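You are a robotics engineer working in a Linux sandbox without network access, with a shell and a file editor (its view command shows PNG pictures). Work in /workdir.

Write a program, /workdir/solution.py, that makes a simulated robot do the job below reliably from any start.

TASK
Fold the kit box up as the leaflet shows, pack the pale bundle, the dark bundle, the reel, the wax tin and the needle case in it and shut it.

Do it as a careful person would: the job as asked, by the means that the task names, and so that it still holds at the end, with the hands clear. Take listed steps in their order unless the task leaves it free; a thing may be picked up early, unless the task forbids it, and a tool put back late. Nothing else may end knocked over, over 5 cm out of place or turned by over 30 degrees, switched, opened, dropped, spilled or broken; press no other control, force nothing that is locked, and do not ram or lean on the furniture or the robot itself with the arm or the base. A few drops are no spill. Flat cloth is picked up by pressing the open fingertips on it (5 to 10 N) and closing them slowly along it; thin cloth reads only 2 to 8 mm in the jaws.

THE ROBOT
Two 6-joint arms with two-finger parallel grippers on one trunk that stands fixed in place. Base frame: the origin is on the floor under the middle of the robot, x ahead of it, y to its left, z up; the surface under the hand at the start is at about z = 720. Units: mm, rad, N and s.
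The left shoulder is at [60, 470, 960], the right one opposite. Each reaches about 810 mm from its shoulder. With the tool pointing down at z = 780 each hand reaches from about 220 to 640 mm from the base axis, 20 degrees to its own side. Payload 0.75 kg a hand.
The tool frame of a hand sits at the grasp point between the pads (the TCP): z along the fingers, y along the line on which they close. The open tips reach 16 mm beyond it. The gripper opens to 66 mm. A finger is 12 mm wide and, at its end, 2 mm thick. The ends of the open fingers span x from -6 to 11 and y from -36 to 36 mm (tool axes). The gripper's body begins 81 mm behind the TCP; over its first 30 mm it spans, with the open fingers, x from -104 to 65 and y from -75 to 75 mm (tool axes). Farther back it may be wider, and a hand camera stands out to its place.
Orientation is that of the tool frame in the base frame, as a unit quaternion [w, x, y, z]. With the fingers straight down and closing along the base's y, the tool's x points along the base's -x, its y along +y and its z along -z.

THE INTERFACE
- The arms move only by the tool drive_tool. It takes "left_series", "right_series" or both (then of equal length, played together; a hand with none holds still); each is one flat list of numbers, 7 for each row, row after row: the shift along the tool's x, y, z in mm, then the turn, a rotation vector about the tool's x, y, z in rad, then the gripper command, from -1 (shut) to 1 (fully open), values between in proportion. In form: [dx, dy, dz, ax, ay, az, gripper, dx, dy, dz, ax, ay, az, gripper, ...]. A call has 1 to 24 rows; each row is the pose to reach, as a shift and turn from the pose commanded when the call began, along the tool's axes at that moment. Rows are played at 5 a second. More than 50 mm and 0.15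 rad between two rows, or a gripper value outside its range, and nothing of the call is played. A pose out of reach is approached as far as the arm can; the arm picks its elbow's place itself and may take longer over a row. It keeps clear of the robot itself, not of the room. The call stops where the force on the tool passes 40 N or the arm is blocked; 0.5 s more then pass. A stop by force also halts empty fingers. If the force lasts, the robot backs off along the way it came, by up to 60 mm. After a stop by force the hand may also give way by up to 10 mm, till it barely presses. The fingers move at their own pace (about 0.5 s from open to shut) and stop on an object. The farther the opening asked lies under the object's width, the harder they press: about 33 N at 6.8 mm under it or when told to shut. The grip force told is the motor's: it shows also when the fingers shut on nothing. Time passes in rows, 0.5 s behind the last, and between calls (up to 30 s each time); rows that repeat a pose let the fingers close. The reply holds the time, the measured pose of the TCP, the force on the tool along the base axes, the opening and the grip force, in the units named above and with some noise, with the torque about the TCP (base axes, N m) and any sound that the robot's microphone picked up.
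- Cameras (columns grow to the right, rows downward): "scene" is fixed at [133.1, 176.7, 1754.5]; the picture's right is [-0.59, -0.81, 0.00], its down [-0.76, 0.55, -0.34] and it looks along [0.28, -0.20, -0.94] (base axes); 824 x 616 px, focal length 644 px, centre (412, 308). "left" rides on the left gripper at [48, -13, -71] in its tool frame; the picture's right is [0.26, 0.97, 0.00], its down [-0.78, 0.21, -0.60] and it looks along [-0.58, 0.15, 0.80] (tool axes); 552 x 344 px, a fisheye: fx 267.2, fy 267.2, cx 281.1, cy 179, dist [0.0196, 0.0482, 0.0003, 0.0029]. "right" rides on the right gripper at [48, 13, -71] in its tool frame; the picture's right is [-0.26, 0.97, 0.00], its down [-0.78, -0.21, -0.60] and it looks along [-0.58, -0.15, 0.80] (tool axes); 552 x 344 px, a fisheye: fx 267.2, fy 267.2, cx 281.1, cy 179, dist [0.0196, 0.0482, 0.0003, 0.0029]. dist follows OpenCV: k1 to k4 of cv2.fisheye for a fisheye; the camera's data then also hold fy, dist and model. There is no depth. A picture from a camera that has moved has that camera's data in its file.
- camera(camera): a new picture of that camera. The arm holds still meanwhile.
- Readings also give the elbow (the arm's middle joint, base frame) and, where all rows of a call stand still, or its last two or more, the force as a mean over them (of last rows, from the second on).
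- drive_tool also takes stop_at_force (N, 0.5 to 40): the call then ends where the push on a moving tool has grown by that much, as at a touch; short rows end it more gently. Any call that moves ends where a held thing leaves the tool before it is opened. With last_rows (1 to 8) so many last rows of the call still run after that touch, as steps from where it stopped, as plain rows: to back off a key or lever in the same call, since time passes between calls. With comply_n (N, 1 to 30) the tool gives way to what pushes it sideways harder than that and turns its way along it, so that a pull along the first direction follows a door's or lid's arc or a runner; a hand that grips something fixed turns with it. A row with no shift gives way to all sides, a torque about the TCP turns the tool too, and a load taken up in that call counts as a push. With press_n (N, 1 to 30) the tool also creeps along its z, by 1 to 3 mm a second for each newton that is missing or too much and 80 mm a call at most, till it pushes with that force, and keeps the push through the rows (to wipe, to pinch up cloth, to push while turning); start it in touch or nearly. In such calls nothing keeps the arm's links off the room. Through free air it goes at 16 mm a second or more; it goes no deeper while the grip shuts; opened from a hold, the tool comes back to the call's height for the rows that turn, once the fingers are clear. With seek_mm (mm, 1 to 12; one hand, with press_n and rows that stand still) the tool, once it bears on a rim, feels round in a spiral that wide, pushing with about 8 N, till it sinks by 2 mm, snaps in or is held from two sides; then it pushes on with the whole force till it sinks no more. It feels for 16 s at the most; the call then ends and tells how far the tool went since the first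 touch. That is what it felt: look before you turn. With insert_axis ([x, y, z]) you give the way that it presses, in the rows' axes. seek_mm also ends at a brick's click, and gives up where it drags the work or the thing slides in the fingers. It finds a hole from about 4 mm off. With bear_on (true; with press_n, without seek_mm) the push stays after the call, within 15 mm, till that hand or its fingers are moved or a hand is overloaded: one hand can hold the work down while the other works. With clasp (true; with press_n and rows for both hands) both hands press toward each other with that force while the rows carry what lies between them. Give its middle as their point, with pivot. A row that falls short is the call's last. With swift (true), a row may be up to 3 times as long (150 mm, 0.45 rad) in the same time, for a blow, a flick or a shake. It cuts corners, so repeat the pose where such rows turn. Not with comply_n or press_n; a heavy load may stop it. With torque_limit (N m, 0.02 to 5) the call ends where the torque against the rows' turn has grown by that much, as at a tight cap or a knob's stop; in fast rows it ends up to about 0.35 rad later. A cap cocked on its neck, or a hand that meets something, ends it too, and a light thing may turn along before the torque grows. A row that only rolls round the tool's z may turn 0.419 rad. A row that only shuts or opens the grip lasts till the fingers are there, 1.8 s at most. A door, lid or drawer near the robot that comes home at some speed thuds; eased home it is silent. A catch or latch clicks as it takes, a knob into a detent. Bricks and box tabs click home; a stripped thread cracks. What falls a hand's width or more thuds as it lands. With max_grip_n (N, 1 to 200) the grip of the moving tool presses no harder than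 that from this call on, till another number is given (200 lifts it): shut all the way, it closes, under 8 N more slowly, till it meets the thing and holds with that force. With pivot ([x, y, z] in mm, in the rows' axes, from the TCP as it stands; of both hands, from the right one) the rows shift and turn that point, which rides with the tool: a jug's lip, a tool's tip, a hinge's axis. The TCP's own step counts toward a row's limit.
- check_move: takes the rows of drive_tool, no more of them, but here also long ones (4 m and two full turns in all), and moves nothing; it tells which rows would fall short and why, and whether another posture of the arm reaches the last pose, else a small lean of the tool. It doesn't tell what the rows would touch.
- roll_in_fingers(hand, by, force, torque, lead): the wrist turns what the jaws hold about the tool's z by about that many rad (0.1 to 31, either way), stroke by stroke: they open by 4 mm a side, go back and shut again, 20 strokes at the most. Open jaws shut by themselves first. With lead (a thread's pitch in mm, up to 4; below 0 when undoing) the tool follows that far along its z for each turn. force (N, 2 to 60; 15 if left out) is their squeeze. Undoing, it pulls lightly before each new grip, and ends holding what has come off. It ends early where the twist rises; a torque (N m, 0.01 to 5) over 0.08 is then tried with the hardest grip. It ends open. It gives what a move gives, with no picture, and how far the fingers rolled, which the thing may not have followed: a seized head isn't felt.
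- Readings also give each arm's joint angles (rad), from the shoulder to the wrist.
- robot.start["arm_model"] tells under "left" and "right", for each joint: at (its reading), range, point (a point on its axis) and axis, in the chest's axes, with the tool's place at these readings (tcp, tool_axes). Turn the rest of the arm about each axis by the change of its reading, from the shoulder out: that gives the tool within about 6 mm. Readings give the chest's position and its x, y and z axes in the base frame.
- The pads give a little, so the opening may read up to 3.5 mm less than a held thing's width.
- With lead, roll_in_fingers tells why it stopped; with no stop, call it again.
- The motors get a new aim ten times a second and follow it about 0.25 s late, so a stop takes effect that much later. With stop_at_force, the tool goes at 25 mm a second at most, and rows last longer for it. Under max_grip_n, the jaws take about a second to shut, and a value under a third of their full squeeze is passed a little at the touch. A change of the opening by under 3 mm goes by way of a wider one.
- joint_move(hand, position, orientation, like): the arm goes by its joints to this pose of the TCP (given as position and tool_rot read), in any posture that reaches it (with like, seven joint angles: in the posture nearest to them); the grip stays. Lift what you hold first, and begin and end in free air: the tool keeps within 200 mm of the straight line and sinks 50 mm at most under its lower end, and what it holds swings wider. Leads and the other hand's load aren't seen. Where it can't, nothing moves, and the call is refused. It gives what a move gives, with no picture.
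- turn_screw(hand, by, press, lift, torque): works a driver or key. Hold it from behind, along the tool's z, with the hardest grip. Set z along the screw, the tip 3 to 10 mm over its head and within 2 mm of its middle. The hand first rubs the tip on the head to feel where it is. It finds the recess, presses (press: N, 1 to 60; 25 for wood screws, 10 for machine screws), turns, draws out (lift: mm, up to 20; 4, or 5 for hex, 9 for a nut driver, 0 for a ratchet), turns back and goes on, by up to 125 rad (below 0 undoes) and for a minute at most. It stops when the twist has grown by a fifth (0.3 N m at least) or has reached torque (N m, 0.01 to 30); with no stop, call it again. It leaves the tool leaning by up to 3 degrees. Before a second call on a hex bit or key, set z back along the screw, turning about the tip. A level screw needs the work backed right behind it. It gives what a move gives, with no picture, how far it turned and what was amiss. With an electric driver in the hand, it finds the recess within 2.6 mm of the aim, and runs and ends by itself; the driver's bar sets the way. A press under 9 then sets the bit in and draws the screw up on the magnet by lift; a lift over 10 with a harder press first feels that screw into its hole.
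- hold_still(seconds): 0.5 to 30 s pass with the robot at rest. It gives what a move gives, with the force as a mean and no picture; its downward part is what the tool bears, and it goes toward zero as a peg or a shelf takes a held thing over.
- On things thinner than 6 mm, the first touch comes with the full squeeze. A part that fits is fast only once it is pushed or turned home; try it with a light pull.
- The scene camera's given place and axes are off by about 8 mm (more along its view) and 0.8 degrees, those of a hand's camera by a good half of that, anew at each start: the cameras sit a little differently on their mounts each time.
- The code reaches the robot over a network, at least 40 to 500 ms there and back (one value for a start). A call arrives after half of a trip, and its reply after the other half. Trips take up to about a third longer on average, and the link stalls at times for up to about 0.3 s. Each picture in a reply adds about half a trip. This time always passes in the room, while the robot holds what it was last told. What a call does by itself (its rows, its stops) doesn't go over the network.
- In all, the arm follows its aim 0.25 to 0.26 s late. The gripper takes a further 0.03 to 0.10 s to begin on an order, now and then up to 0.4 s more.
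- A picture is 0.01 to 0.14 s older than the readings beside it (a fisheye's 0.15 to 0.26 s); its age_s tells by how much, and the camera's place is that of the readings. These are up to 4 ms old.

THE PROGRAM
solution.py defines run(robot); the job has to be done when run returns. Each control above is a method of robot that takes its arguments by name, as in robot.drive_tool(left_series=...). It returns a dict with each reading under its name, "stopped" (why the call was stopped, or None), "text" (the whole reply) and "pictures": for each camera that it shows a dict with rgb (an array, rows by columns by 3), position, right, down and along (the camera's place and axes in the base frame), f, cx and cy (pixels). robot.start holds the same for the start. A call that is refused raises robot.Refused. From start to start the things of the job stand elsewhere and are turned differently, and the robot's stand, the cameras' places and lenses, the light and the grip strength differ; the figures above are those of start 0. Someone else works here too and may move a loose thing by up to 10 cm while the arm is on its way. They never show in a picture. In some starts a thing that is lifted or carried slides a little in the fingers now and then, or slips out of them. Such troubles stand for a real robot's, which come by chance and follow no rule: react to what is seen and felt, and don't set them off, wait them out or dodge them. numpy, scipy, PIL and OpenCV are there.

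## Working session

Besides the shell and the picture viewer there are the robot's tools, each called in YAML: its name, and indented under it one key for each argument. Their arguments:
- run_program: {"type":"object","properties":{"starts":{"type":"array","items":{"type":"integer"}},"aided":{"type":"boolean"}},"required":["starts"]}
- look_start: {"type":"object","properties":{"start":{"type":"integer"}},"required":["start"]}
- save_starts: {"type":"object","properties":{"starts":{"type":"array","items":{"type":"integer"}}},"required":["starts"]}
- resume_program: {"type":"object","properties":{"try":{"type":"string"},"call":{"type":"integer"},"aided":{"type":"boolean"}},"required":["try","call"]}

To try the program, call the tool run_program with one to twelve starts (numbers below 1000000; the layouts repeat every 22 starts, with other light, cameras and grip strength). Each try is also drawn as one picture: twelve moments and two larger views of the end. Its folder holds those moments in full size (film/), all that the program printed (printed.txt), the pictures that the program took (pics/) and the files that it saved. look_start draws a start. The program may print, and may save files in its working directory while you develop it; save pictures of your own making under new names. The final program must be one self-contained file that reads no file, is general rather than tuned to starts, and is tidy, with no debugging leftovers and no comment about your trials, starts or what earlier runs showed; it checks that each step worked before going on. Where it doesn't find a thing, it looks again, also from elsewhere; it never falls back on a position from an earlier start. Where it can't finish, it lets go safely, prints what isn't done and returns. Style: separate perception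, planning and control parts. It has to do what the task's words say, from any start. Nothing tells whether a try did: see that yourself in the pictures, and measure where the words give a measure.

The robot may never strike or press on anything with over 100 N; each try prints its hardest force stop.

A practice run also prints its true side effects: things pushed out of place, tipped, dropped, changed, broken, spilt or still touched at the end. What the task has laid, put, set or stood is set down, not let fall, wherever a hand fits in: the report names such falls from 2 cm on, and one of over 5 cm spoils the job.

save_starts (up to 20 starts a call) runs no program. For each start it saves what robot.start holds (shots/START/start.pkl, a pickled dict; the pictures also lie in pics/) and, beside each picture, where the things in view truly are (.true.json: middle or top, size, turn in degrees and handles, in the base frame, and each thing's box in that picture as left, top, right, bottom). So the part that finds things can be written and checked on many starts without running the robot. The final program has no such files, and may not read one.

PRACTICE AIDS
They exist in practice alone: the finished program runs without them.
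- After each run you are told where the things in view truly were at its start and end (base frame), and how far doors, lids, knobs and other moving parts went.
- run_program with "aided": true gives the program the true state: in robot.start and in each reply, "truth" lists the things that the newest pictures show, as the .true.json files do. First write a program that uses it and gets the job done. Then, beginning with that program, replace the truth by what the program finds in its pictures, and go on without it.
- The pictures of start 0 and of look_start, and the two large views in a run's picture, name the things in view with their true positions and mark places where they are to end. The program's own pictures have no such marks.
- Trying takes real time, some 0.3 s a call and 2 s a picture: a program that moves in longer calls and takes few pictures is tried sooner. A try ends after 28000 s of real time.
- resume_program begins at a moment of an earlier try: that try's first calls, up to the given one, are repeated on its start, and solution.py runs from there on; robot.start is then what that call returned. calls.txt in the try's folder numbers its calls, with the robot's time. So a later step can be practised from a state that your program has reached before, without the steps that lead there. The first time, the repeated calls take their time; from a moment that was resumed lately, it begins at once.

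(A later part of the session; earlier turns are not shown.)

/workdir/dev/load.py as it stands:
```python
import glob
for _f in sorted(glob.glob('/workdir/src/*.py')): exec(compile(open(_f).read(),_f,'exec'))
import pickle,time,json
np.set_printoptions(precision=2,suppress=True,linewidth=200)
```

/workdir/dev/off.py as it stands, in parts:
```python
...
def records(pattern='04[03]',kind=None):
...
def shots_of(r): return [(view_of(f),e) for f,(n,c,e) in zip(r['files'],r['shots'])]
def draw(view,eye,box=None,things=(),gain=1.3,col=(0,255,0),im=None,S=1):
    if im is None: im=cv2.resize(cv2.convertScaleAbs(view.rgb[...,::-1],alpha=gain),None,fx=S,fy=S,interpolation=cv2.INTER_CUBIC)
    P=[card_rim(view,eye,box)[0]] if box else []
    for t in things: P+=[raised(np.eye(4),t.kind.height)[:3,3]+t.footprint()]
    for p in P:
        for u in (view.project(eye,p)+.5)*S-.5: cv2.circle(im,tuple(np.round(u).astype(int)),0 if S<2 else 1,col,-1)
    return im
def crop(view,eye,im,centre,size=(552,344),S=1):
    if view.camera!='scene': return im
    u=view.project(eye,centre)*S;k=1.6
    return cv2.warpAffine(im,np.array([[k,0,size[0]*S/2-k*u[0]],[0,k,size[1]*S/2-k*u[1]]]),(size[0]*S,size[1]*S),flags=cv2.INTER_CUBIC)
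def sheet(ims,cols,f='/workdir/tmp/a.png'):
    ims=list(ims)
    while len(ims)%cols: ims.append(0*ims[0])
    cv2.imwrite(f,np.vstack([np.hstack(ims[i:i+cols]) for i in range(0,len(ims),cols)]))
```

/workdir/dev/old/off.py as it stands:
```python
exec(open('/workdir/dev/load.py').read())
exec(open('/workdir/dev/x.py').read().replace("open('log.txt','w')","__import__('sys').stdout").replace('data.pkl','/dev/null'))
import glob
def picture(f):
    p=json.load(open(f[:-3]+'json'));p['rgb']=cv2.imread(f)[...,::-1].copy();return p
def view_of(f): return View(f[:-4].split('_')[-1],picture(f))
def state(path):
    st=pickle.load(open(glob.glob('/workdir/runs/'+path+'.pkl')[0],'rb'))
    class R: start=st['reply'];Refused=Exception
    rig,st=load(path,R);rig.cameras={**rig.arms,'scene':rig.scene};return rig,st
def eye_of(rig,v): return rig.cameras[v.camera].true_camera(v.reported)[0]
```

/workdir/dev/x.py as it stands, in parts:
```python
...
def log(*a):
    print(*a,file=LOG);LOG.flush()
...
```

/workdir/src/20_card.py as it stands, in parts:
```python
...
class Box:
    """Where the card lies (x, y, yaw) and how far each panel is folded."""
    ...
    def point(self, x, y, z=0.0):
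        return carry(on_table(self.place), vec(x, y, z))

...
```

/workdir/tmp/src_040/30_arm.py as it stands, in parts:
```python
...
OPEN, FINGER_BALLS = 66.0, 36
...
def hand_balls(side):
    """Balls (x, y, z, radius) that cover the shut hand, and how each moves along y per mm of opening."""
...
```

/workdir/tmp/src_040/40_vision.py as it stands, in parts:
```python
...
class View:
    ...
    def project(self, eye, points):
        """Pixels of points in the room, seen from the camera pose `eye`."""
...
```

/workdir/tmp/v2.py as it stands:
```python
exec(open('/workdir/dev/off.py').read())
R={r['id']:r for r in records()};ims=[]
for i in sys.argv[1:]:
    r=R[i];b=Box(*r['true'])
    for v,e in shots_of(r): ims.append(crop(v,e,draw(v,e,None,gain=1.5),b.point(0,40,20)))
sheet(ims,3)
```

View /workdir/tmp/a.png

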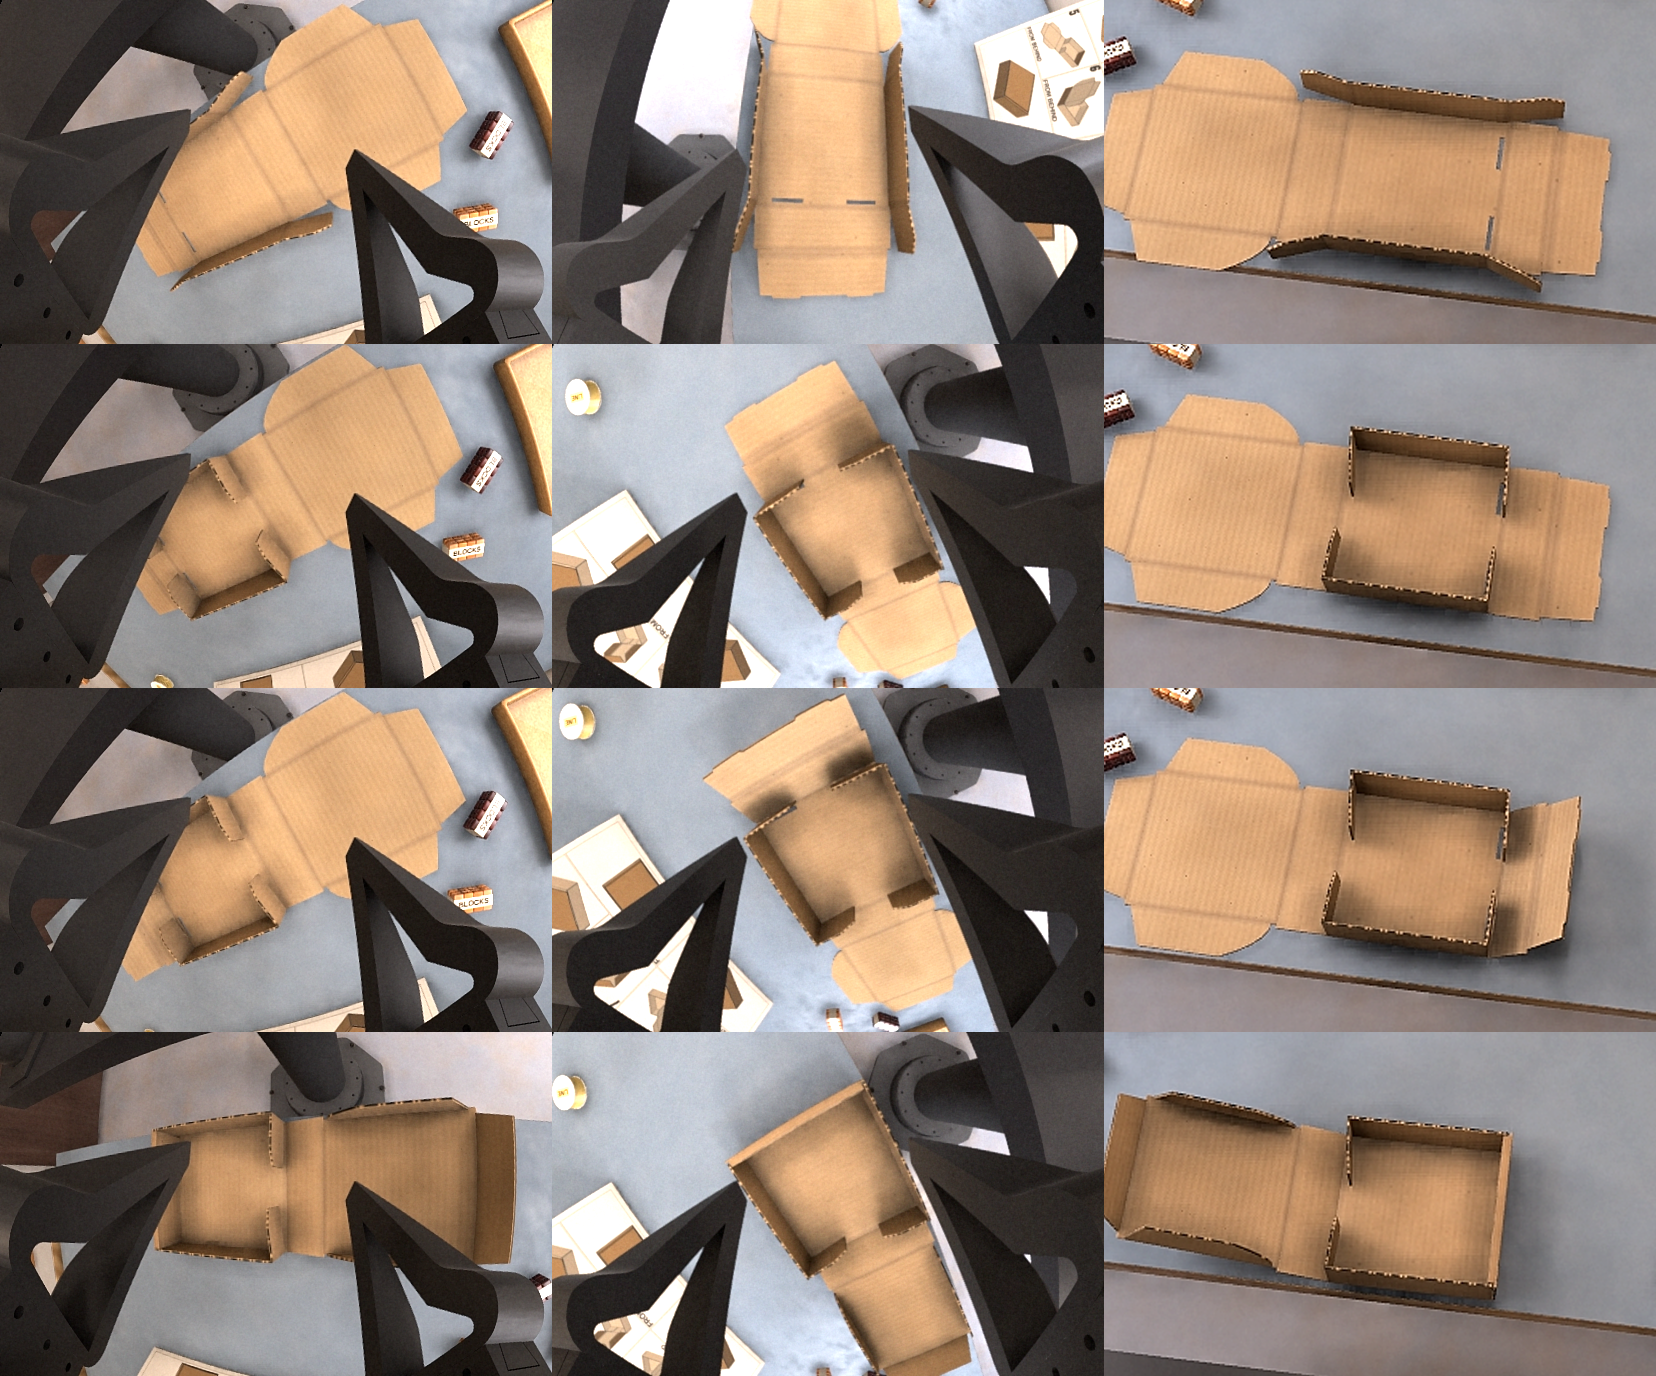

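```bash
cd /workdir; sed -n 1,155p src/30_arm.py; grep -n "def hook_step" -A14 src/65_strokes.py; grep -n "def look" -A16 src/70_control.py; grep -n "def survey_posture" -A22 src/60_plan.py; grep -n "def search_postures" -A22 src/60_plan.py; grep -n "^STYLES\|^Style\|^LIFTED\|^Step" -A2 src/*.py
```

```text
# ======================================================================================
# The arms: kinematics, and how the true arm differs from its readings
# ======================================================================================

TIP = vec(3.5, 0.0, 16.0)
OPEN, FINGER_BALLS = 66.0, 36
USED_JOINTS = [0, 1, 3, 4, 5, 6]


def reported_pose(reply, hand):
    w, x, y, z = reply[hand + "_tool_rot"]
    return pose(Rotation.from_quat([x, y, z, w]).as_matrix(), reply[hand + "_position"])


def aim(direction, closing, point, at=TIP):
    """Tool pose with the fingers along `direction`, closing along `closing`, and the tool's point `at` on `point`."""
    z = unit(direction)
    y = unit(closing - z * (z @ closing))
    axes = np.stack([np.cross(y, z), y, z], axis=1)
    return pose(axes, point - axes @ at)


def camera_pose(picture):
    axes = np.stack([picture["right"], picture["down"], picture["along"]], axis=1)
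    return pose(Rotation.from_matrix(axes).as_matrix(), picture["position"])


def hand_balls(side):
    """Balls (x, y, z, radius) that cover the shut hand, and how each moves along y per mm of opening."""
    balls = []
    for s in SIGNS:
        for depth, count in ((2, 3), (7, 3), (14, 3), (24, 3), (37, 2), (54, 2), (76, 2)):
            radius = 1.5 + 0.165 * depth
            balls += [(x, s * (0.09 * depth + radius - 0.5), 16 - depth, radius, s / 2)
                      for x in np.linspace(radius - 1.25 - 0.36 * min(depth, 60), 8.25 + 0.2 * depth - radius, count)]
    balls += [(x, y, -96, 16, 0) for x in (-10, 10) for y in np.linspace(-64, 64, 7)]
    balls += [(0, 0, z, 31, 0) for z in (-125, -150, -175, -200)]
    balls += [(x, y, z, 17, 0) for x, z in ((-90, -108), (-72, -118), (-97, -122), (-45, -125)) for y in (-11, 11)]
    balls += [(54, -13 * side, -78, 13, 0), (36, -13 * side, -92, 12, 0)]
    return np.array(balls)[:, :4], np.array(balls)[:, 4:] * (0, 1, 0, 0)


class Arm:
    """Joints: heading, lean of the upper arm from upright, bend of the elbow, and the wrist's roll, pitch and spin.

    `errors` holds the joints' zero errors (degrees), then a nudge of the shoulder and one of the camera's mount.
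    """

    SPREAD = vec(1, 1, 1, 2.5, 2.5, 3, 6, 6, 5, 0.4, 0.4, 0.4, 4, 4, 4, 0.5, 0.5, 0.5)
    TOOL_AXES = pose(np.array([[0, 0, 1], [0, 1, 0], [-1, 0, 0]]))
    LOW = vec(-3.0, -1.55, 0.25, -2.95, 0.2, -2.95)
    HIGH = vec(3.0, 1.36, 2.8, 2.95, 2.1, 2.95)
    MASSES = ((1, (0, 0, 208), 0.79), (2, (105, 0, 0), 0.32), (3, (-48, 0, 0), 0.41), (4, (47, 0, 0), 0.115),
              (5, (90, 0, 15), 0.7))

    def __init__(self, hand, start):
        model = start["arm_model"][hand]
        points = np.array(model["point"])[USED_JOINTS]
        self.side = 1 if hand == "left" else -1
        self.shoulder = points[1] + start["chest position"]
        self.upper, self.fore, self.hand = (np.linalg.norm(a - b) for a, b in (
            (points[2], points[1]), (points[4], points[2]), (points[4], model["tcp"])))
        self.mount = inverse(reported_pose(start, hand)) @ camera_pose(start["pictures"][hand])
        self.errors = np.zeros(18)
        self.balls, self.spread = hand_balls(self.side)

    def links(self, q):
        """Frames at the six joints and at the tool, as the robot believes them."""
        steps = ((EZ, q[0], self.shoulder), (EY, q[1], 0 * EX), (EY, q[2] - np.pi / 2, self.upper * EZ),
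                 (EX, q[3], self.fore * EX), (EY, q[4], 0 * EX), (EX, q[5], 0 * EX))
        frames = list(itertools.accumulate((pose(spin(axis * angle), shift) for axis, angle, shift in steps), np.matmul))
        return frames + [frames[-1] @ pose(position=self.hand * EX) @ self.TOOL_AXES]

    @staticmethod
    def joint_axes(frames):
        return np.array([frame[:3, k] for frame, k in zip(frames, (2, 1, 1, 0, 1, 0))])

    def solve(self, tool, near=None):
        """Joint angles for a believed tool pose; the wrist's pitch is positive unless `near` is closer to its twin."""
        wrist = tool[:3, 3] - self.hand * tool[:3, 2] - self.shoulder
        span = np.linalg.norm(wrist)
        lift, bend = np.arccos(np.clip([
            (self.upper ** 2 + span ** 2 - self.fore ** 2) / (2 * self.upper * span),
            (span ** 2 - self.upper ** 2 - self.fore ** 2) / (2 * self.upper * self.fore)], -1, 1))
        heading, lean = np.arctan2(wrist[1], wrist[0]), np.arccos(wrist[2] / span) - lift
        m = (spin(EZ * heading) @ spin(EY * (lean + bend - np.pi / 2))).T @ tool[:3, :3] @ self.TOOL_AXES[:3, :3].T
        q = vec(heading, lean, bend, np.arctan2(m[1, 0], -m[2, 0]), np.arccos(np.clip(m[0, 0], -1, 1)),
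                np.arctan2(m[0, 1], m[0, 2]))
        if near is None:
            return q
        twins = np.array([q, q * [1, 1, 1, 1, -1, 1] + [0, 0, 0, np.pi, 0, np.pi]])
        twins = near + wrap(twins - near, 2 * np.pi)
        return twins[np.argmin(abs(twins - near).sum(1))]

    def seat(self):
        return pose(position=self.shoulder) @ nudge(self.errors[6:12]) @ pose(position=-self.shoulder)

    def true_links(self, q):
        seat = self.seat()
        return [seat @ frame for frame in self.links(q + np.radians(self.errors[:6]))]

    def true_tool(self, q):
        return self.true_links(q)[-1]

    def true_mount(self):
        return pose(position=self.errors[12:15]) @ self.mount @ nudge(np.r_[0, 0, 0, self.errors[15:]])

    def joints_for(self, tool, near=None):
        """The readings at which the true tool has this pose."""
        zero = np.radians(self.errors[:6])
        return self.solve(inverse(self.seat()) @ tool, None if near is None else near + zero) - zero

    def margin(self, q):
        """How far (rad) the nearest joint is from the end of its comfortable range."""
        return min((q - self.LOW).min(), (self.HIGH - q).min())

    def body(self, q, opening):
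        """Balls (x, y, z, radius) that cover the hand and the forearm."""
        frames, balls = self.true_links(q), self.balls + opening * self.spread
        forearm = np.linspace(frames[4][:3, 3], frames[2][:3, 3], 9)[1:]
        return np.r_[np.c_[carry(frames[-1], balls[:, :3]), balls[:, 3]], np.c_[forearm, np.full(8, 32)]]

    def torques(self, frames, point, force):
        """Joint torques (N m) of a force at a point of the hand."""
        levers = point - np.array([frame[:3, 3] for frame in frames[:6]])
        return (np.cross(levers, force) * self.joint_axes(frames)).sum(1) / 1000

    def weight(self, frames):
        """Joint torques of the arm's own weight."""
        total = np.zeros(6)
        for link, offset, mass in self.MASSES:
            total[:link + 1] += self.torques(frames, carry(frames[link], offset), -9.81 * mass * EZ)[:link + 1]
        return total

    def true_camera(self, reported):
        """True pose of the hand's camera from the reported one, and its motion per unit of each error."""
        frames = self.true_links(self.solve(reported @ inverse(self.mount)))
        camera = frames[-1] @ self.true_mount()
        turns = np.radians(self.joint_axes(frames))
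        joints = np.r_[np.cross([frame[:3, 3] for frame in frames[:6]], turns).T, turns.T]
        seat = twists(pose(position=frames[0][:3, 3]))
        return camera, np.c_[joints, seat, twists(frames[-1])[:, :3], twists(camera)[:, 3:]]


class SceneCamera:
    SPREAD = vec(8, 8, 14, 0.8, 0.8, 0.8)

    def __init__(self):
        self.errors = np.zeros(6)

    def true_camera(self, reported):
        camera = reported @ nudge(self.errors)
        return camera, twists(camera)


102:def hook_step(style, crease, edge, gap, height, push=NO_PUSH):
103-    """The outer pad stands `gap` outside a panel's edge, its tip `height` over the table."""
104-    return fork_step(style, crease, vec(*edge[:2], TABLE + height) + gap * crease.out, push, pace=4)
105-
106-
107-def lift_steps(style, crease, catch):
108-    """The outer pad carries a panel's edge up by friction; a push along the edge offsets the arm's own."""
109-    return [fork_step(style, crease, crease.at(angle, crease.reach) - THICK / 2 * crease.ray(angle + 90),
110-                      crease.moment(angle) / crease.reach * crease.ray(angle + 90) + catch.sideways * crease.along
111-                      - catch.preload * (1 - angle / 100) * crease.ray(angle)) for angle in np.linspace(0, LIFT, 5)[1:]]
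112-
113-
114-def sweep_step(style, crease, angle):
115-    """The outer pad holds the panel at this angle: first by its edge, later by its face."""
116-    overlap = crease.reach * np.interp(angle, (20, 70, 120, 150), (0.22, 0.29, 0.29, 0.22))
190:    def look(self, camera):
191-        if camera in HANDS:
192-            self.play({camera: [self.drives[camera].aim] * 2})
193-        return View(camera, self.robot.camera(camera=camera)["pictures"][camera])
194-
195-    def withdraw(self):
196-        """After a setback: set down what is held, let go of the card and take both hands away."""
197-        hands = sorted(HANDS, key=lambda hand: -self.tool(hand)[2, 3])
198-        if self.laden:
199-            self._set_down()
200-        for hand in hands:
201-            if abs(self.joints(hand) - resting_posture(self.arms[hand])).max() > 0.1:
202-                with contextlib.suppress(Setback):
203-                    self._back_off(hand)
204-        for hand in hands:
205-            self.retire(hand)
206-
122:def survey_posture(arm, room, front):
123-    """A posture that shows the card's front part or its lid's part."""
124-    box, frames = room.box, room.box.frames()
125-    names = (["floor"] + FRONT + SIDES + EARS) if front else (["floor", "flap"] + BACK + WINGS + EARS[2:])
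126-    points = np.concatenate([carry(frames[name], RIMS[name][0][::5]) for name in names])
127-    target = (points.min(0) + points.max(0)) / 2
128-    near = box.local(target)[1] + (-1 if front else 1) * vec(20, 80)
129-    eyes = [box.point(x, y, z) for x in (-45, 0, 45) for y in near for z in (270, 320)]
130-    return viewing_posture(arm, room, eyes, target, points)[0]
131-
132-
133-def search_postures(arm, room, count, random):
134-    """Postures that between them show the table on the arm's side."""
135-    points = table_grid((250, 770), (100, 580), 40).reshape(-1, 3) * (1, arm.side, 1)
136-    for _ in range(count):
137-        target = points[random.permutation(len(points))[:30]].mean(0)
138-        eyes = [vec(np.clip(target[0] + x, 330, 560), target[1] + y, TABLE + 310) for x in (-70, 0) for y in (-50, 50)]
139-        posture, seen = viewing_posture(arm, room, eyes, target, points)
140-        yield posture
141-        points = points[~seen]
142-        if len(points) < 4:
143-            return
133:def search_postures(arm, room, count, random):
134-    """Postures that between them show the table on the arm's side."""
135-    points = table_grid((250, 770), (100, 580), 40).reshape(-1, 3) * (1, arm.side, 1)
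136-    for _ in range(count):
137-        target = points[random.permutation(len(points))[:30]].mean(0)
138-        eyes = [vec(np.clip(target[0] + x, 330, 560), target[1] + y, TABLE + 310) for x in (-70, 0) for y in (-50, 50)]
139-        posture, seen = viewing_posture(arm, room, eyes, target, points)
140-        yield posture
141-        points = points[~seen]
142-        if len(points) < 4:
143-            return
src/60_plan.py:6:Step = namedtuple("Step", "tool push opening pace", defaults=(NO_PUSH, None, 25.0))
src/60_plan.py-7-
src/60_plan.py-8-
--
src/65_strokes.py:6:Style = namedtuple("Style", "lean flip")
src/65_strokes.py:7:STYLES = [Style(lean, flip) for lean in range(-40, 41, 5) for flip in SIGNS]
src/65_strokes.py-8-
src/65_strokes.py-9-
```

```bash
cd /workdir; python3 tmp/v2.py 043.150.4 043.150.7 043.150.13 043.150.18 043.150.20 043.150.22 043.141.7 043.141.14 043.141.20 043.141.23 043.141.25 043.141.4; cat tmp/dry.txt | tail -n 12
```

```text
    right ease 6 lean 15 width 48 [ 382. -398.   80.] -> [413.  19. 585.]
    right ease -1 lean 25 width 46 [ 694. -339.   20.] -> [343.  15. 360.]
    right ease 33 lean 15 width 22 [ 584. -345.  -53.] -> [ 424. -446.  120.]
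    right ease -4 lean 25 width 22 [ 424. -446.  120.] -> [380.  71. 450.]
shut the lid               {'ml': (0.34, 1), 'hands': 77, 'rooml': 21, 'trav': 45, 'mr': (0.36, 1), 'roomr': -30} t=1397 cpu 4 BAD
DONE t=0
t=1411
--- layout 18
    left ease 48 lean 0 width 25 [437. 289.   9.] -> [484. 380. 330.]
    team 49/41 gap 162 cpu 2
    team 23/24 gap 65 cpu 2
    team 25/35 gap 72 cpu 9
```

View /workdir/tmp/a.png

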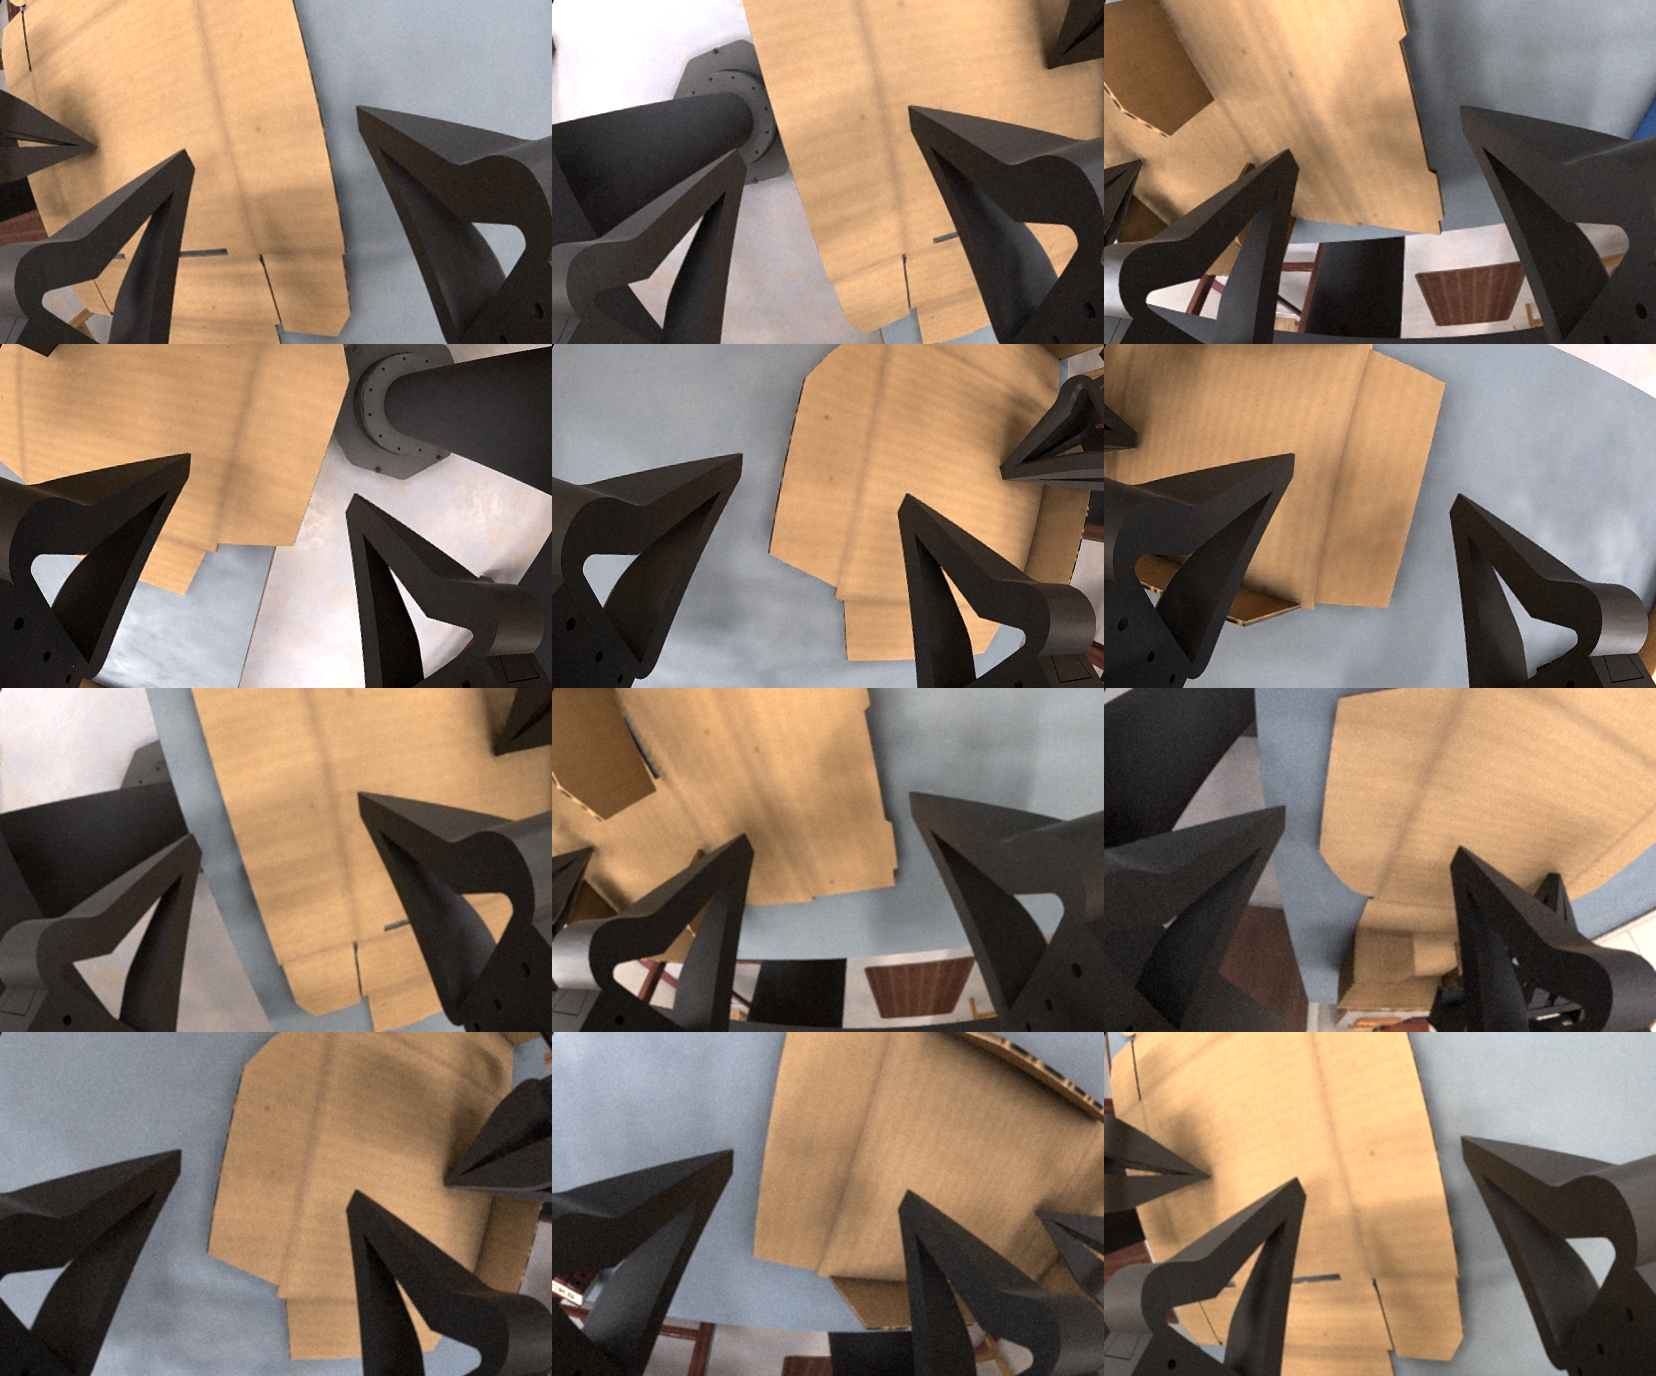

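```bash
cd /workdir; cat > tmp/v3.py <<'E'
exec(open('/workdir/dev/off.py').read())
R={r['id']:r for r in records()};ims=[]
for i in sys.argv[1:]:
    r=R[i];b=Box(*r['true'])
    for v,e in shots_of(r):
        im=draw(v,e,None,gain=1.5)
        if v.camera!='scene':
            B,S=hand_balls(1 if v.camera=='left' else -1);B=(B+OPEN*S)[:FINGER_BALLS];m=r['mounts'][v.camera]
            for p,k in zip(v.project(m,B[:,:3]),B[:,3]*v.lens['f']/np.linalg.norm(B[:,:3]-m[:3,3],axis=1)): cv2.circle(im,np.int32(p),int(k),(0,255,0),1)
        ev=np.clip((v.tint-0.115)/0.05,-1,1)
        L=np.log(cv2.GaussianBlur(v.rgb.sum(2),(0,0),0.5)+30)
        g=np.hypot(cv2.Sobel(L,-1,1,0),cv2.Sobel(L,-1,0,1))/8
        g=cv2.GaussianBlur(g,(0,0),1.0)
        c=b.point(0,40,20)
        ims+=[crop(v,e,im,c),crop(v,e,cv2.cvtColor(np.uint8(127+127*ev),8),c),crop(v,e,cv2.cvtColor(np.uint8(np.clip(g*1500,0,255)),8),c)]
sheet(ims,3)
E
python3 tmp/v3.py 043.150.12 043.141.7
```

```text
(no output)
```

View /workdir/tmp/a.png

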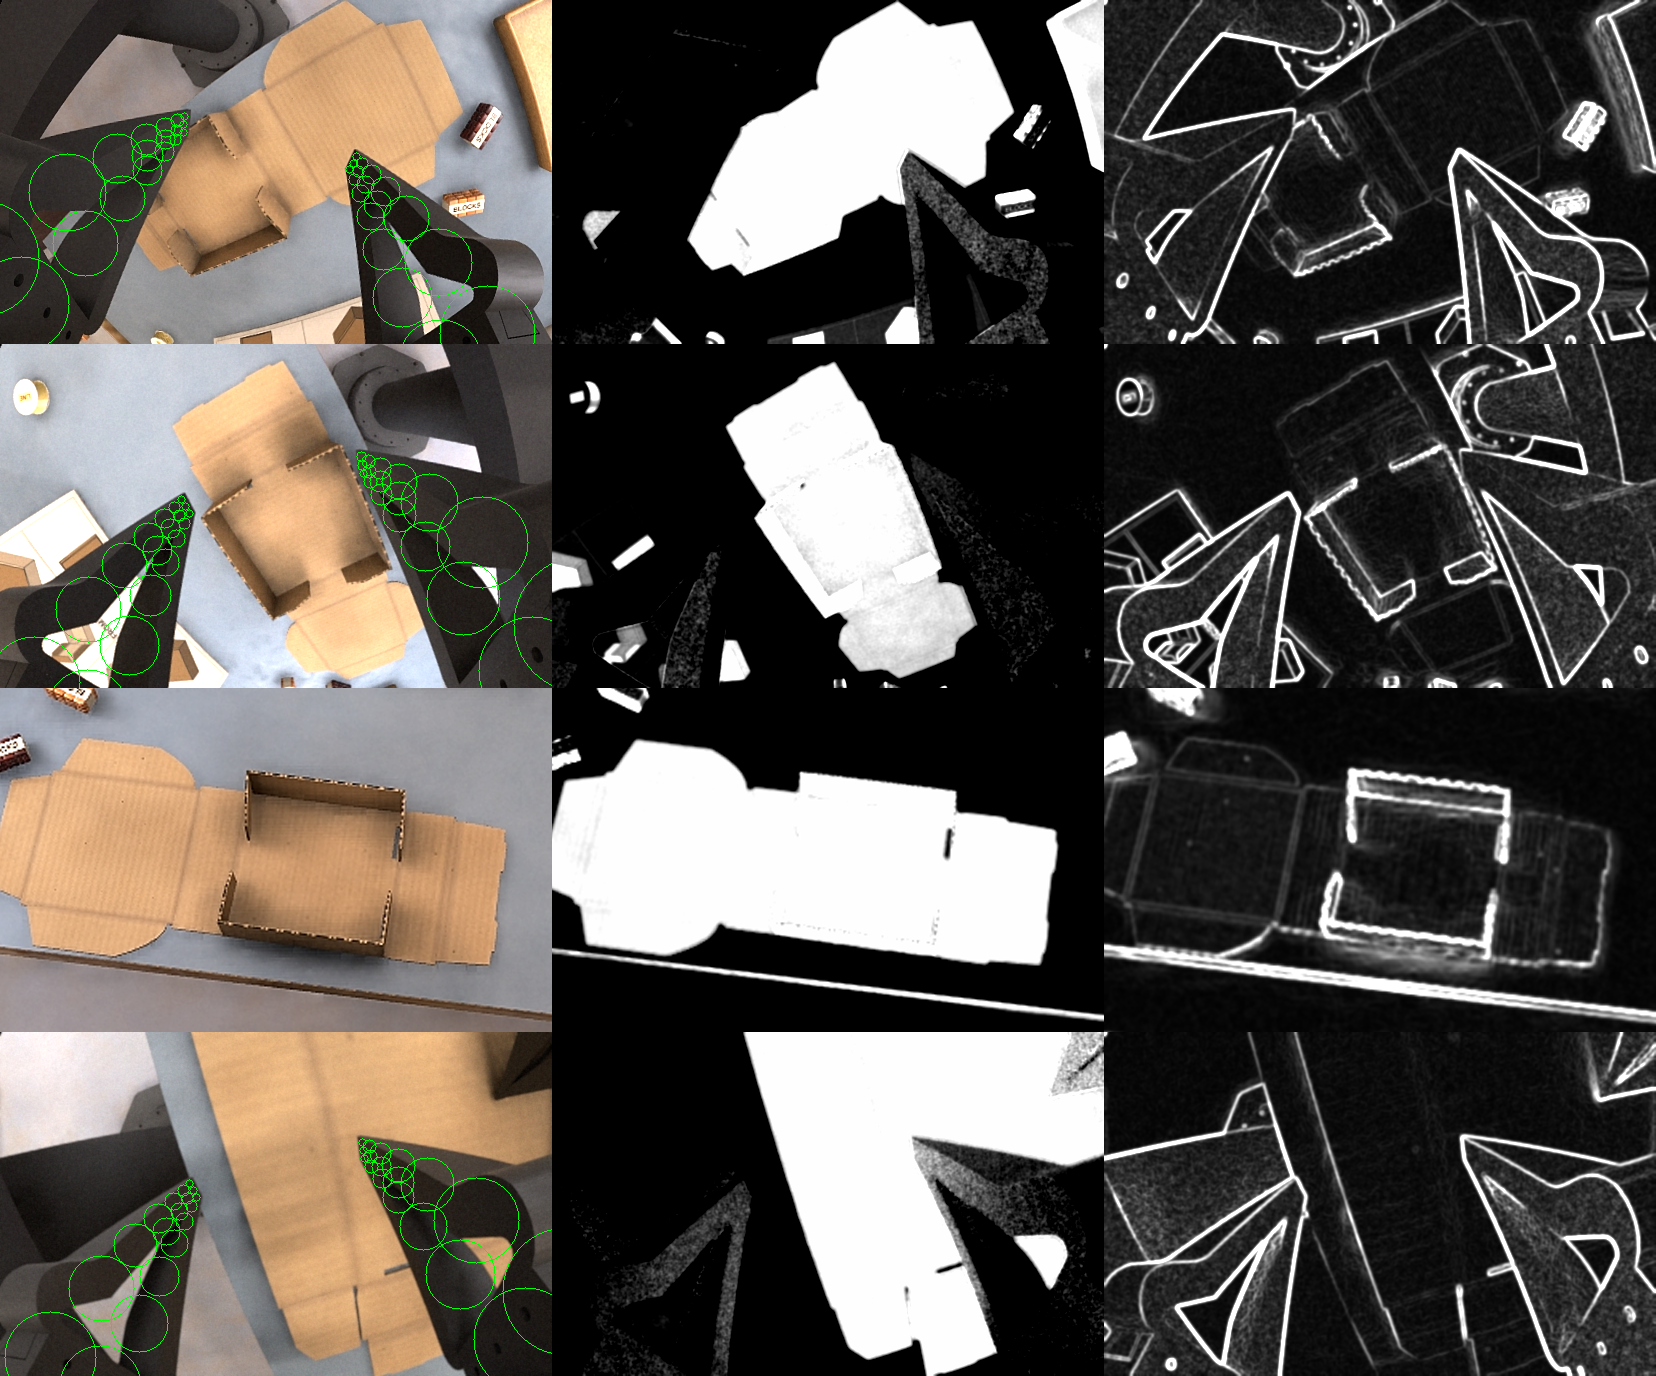

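```bash
cd /workdir; cp -r src tmp/src_before_vision; cat dev/ed.py dev/load.py mk.sh; grep -n "first_hit\|RIMS\|card_rim\|\.frames()" src/*.py dev/dry.py | cut -c1-170; tail -n 3 tmp/dry.txt; grep -c BAD tmp/dry.txt; grep "BAD\|Trace\|Error" tmp/dry.txt
```

```text
def _p(f): return f if '/' in f else f'/workdir/src/{f}.py'
def sub(f,a,b):
    f=_p(f);s=open(f).read();assert s.count(a)==1,(f,a,s.count(a));open(f,'w').write(s.replace(a,b))
def between(f,a,b,new):
    f=_p(f);s=open(f).read();i=s.index(a);j=s.index(b,i+1) if b else len(s);open(f,'w').write(s[:i]+new+s[j:])
import glob
for _f in sorted(glob.glob('/workdir/src/*.py')): exec(compile(open(_f).read(),_f,'exec'))
import pickle,time,json
np.set_printoptions(precision=2,suppress=True,linewidth=200)
#!/bin/bash
# mk.sh experiment [state.pkl]
cd /workdir
{ for f in src/*.py; do cat $f; echo; echo; done; cat dev/x.py
if [ -n "$2" ]; then python3 -c "
import sys,base64,zlib
print('import base64,zlib;STATE=pickle.loads(zlib.decompress(base64.b64decode(%r)))'%base64.b64encode(zlib.compress(open(sys.argv[1],'rb').read())))" $2; fi
for e in ${1//,/ }; do cat dev/$e.py; done; } > solution.py
python3 -m py_compile solution.py
src/20_card.py:72:RIMS = {name: _rim(panel) for name, panel in PANELS.items()}
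src/20_card.py:94:    def first_hit(self, eye, points, frames=None):
src/20_card.py:98:        for name, frame in (frames or self.frames()).items():
src/20_card.py:110:        nearest, frames = np.full(len(points), np.inf), self.frames()
src/20_card.py:121:        return [name for name, frame in self.frames().items() if frame[2, 2] < cosd(20)]
src/20_card.py:136:        return carry(self.folded(dict(zip(chain, folds))).frames()[chain[-1]], vec(0, y, 0))
src/20_card.py:155:        frame = box.frames()[panel.parent]
src/40_vision.py:66:def card_rim(view, eye, box):
src/40_vision.py:68:    frames, origin = box.frames(), eye[:3, 3]
src/40_vision.py:69:    parts = [(carry(frame, RIMS[name][0]), RIMS[name][1] @ frame[:3, :3].T,
src/40_vision.py:70:              np.tile(frame[:3, 2], (len(RIMS[name][0]), 1)), np.full(len(RIMS[name][0]), index))
src/40_vision.py:77:    seen = box.first_hit(origin, points - 0.5 * normals, frames) > distance - 4
src/40_vision.py:80:    free = np.isinf(box.first_hit(origin, points + outward * (distance * 4 / view.lens["f"])[:, None], frames))
src/40_vision.py:86:    points, tangents, outward, owners, free = card_rim(view, eye, box)
src/60_plan.py:124:    box, frames = room.box, room.box.frames()
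src/60_plan.py:126:    points = np.concatenate([carry(frames[name], RIMS[name][0][::5]) for name in names])
    team 32/26 gap 63 cpu 7
    team 27/24 gap 47 cpu 10
    team 26/22 gap 57 cpu 8
1
shut the lid               {'ml': (0.34, 1), 'hands': 77, 'rooml': 21, 'trav': 45, 'mr': (0.36, 1), 'roomr': -30} t=1397 cpu 4 BAD
```

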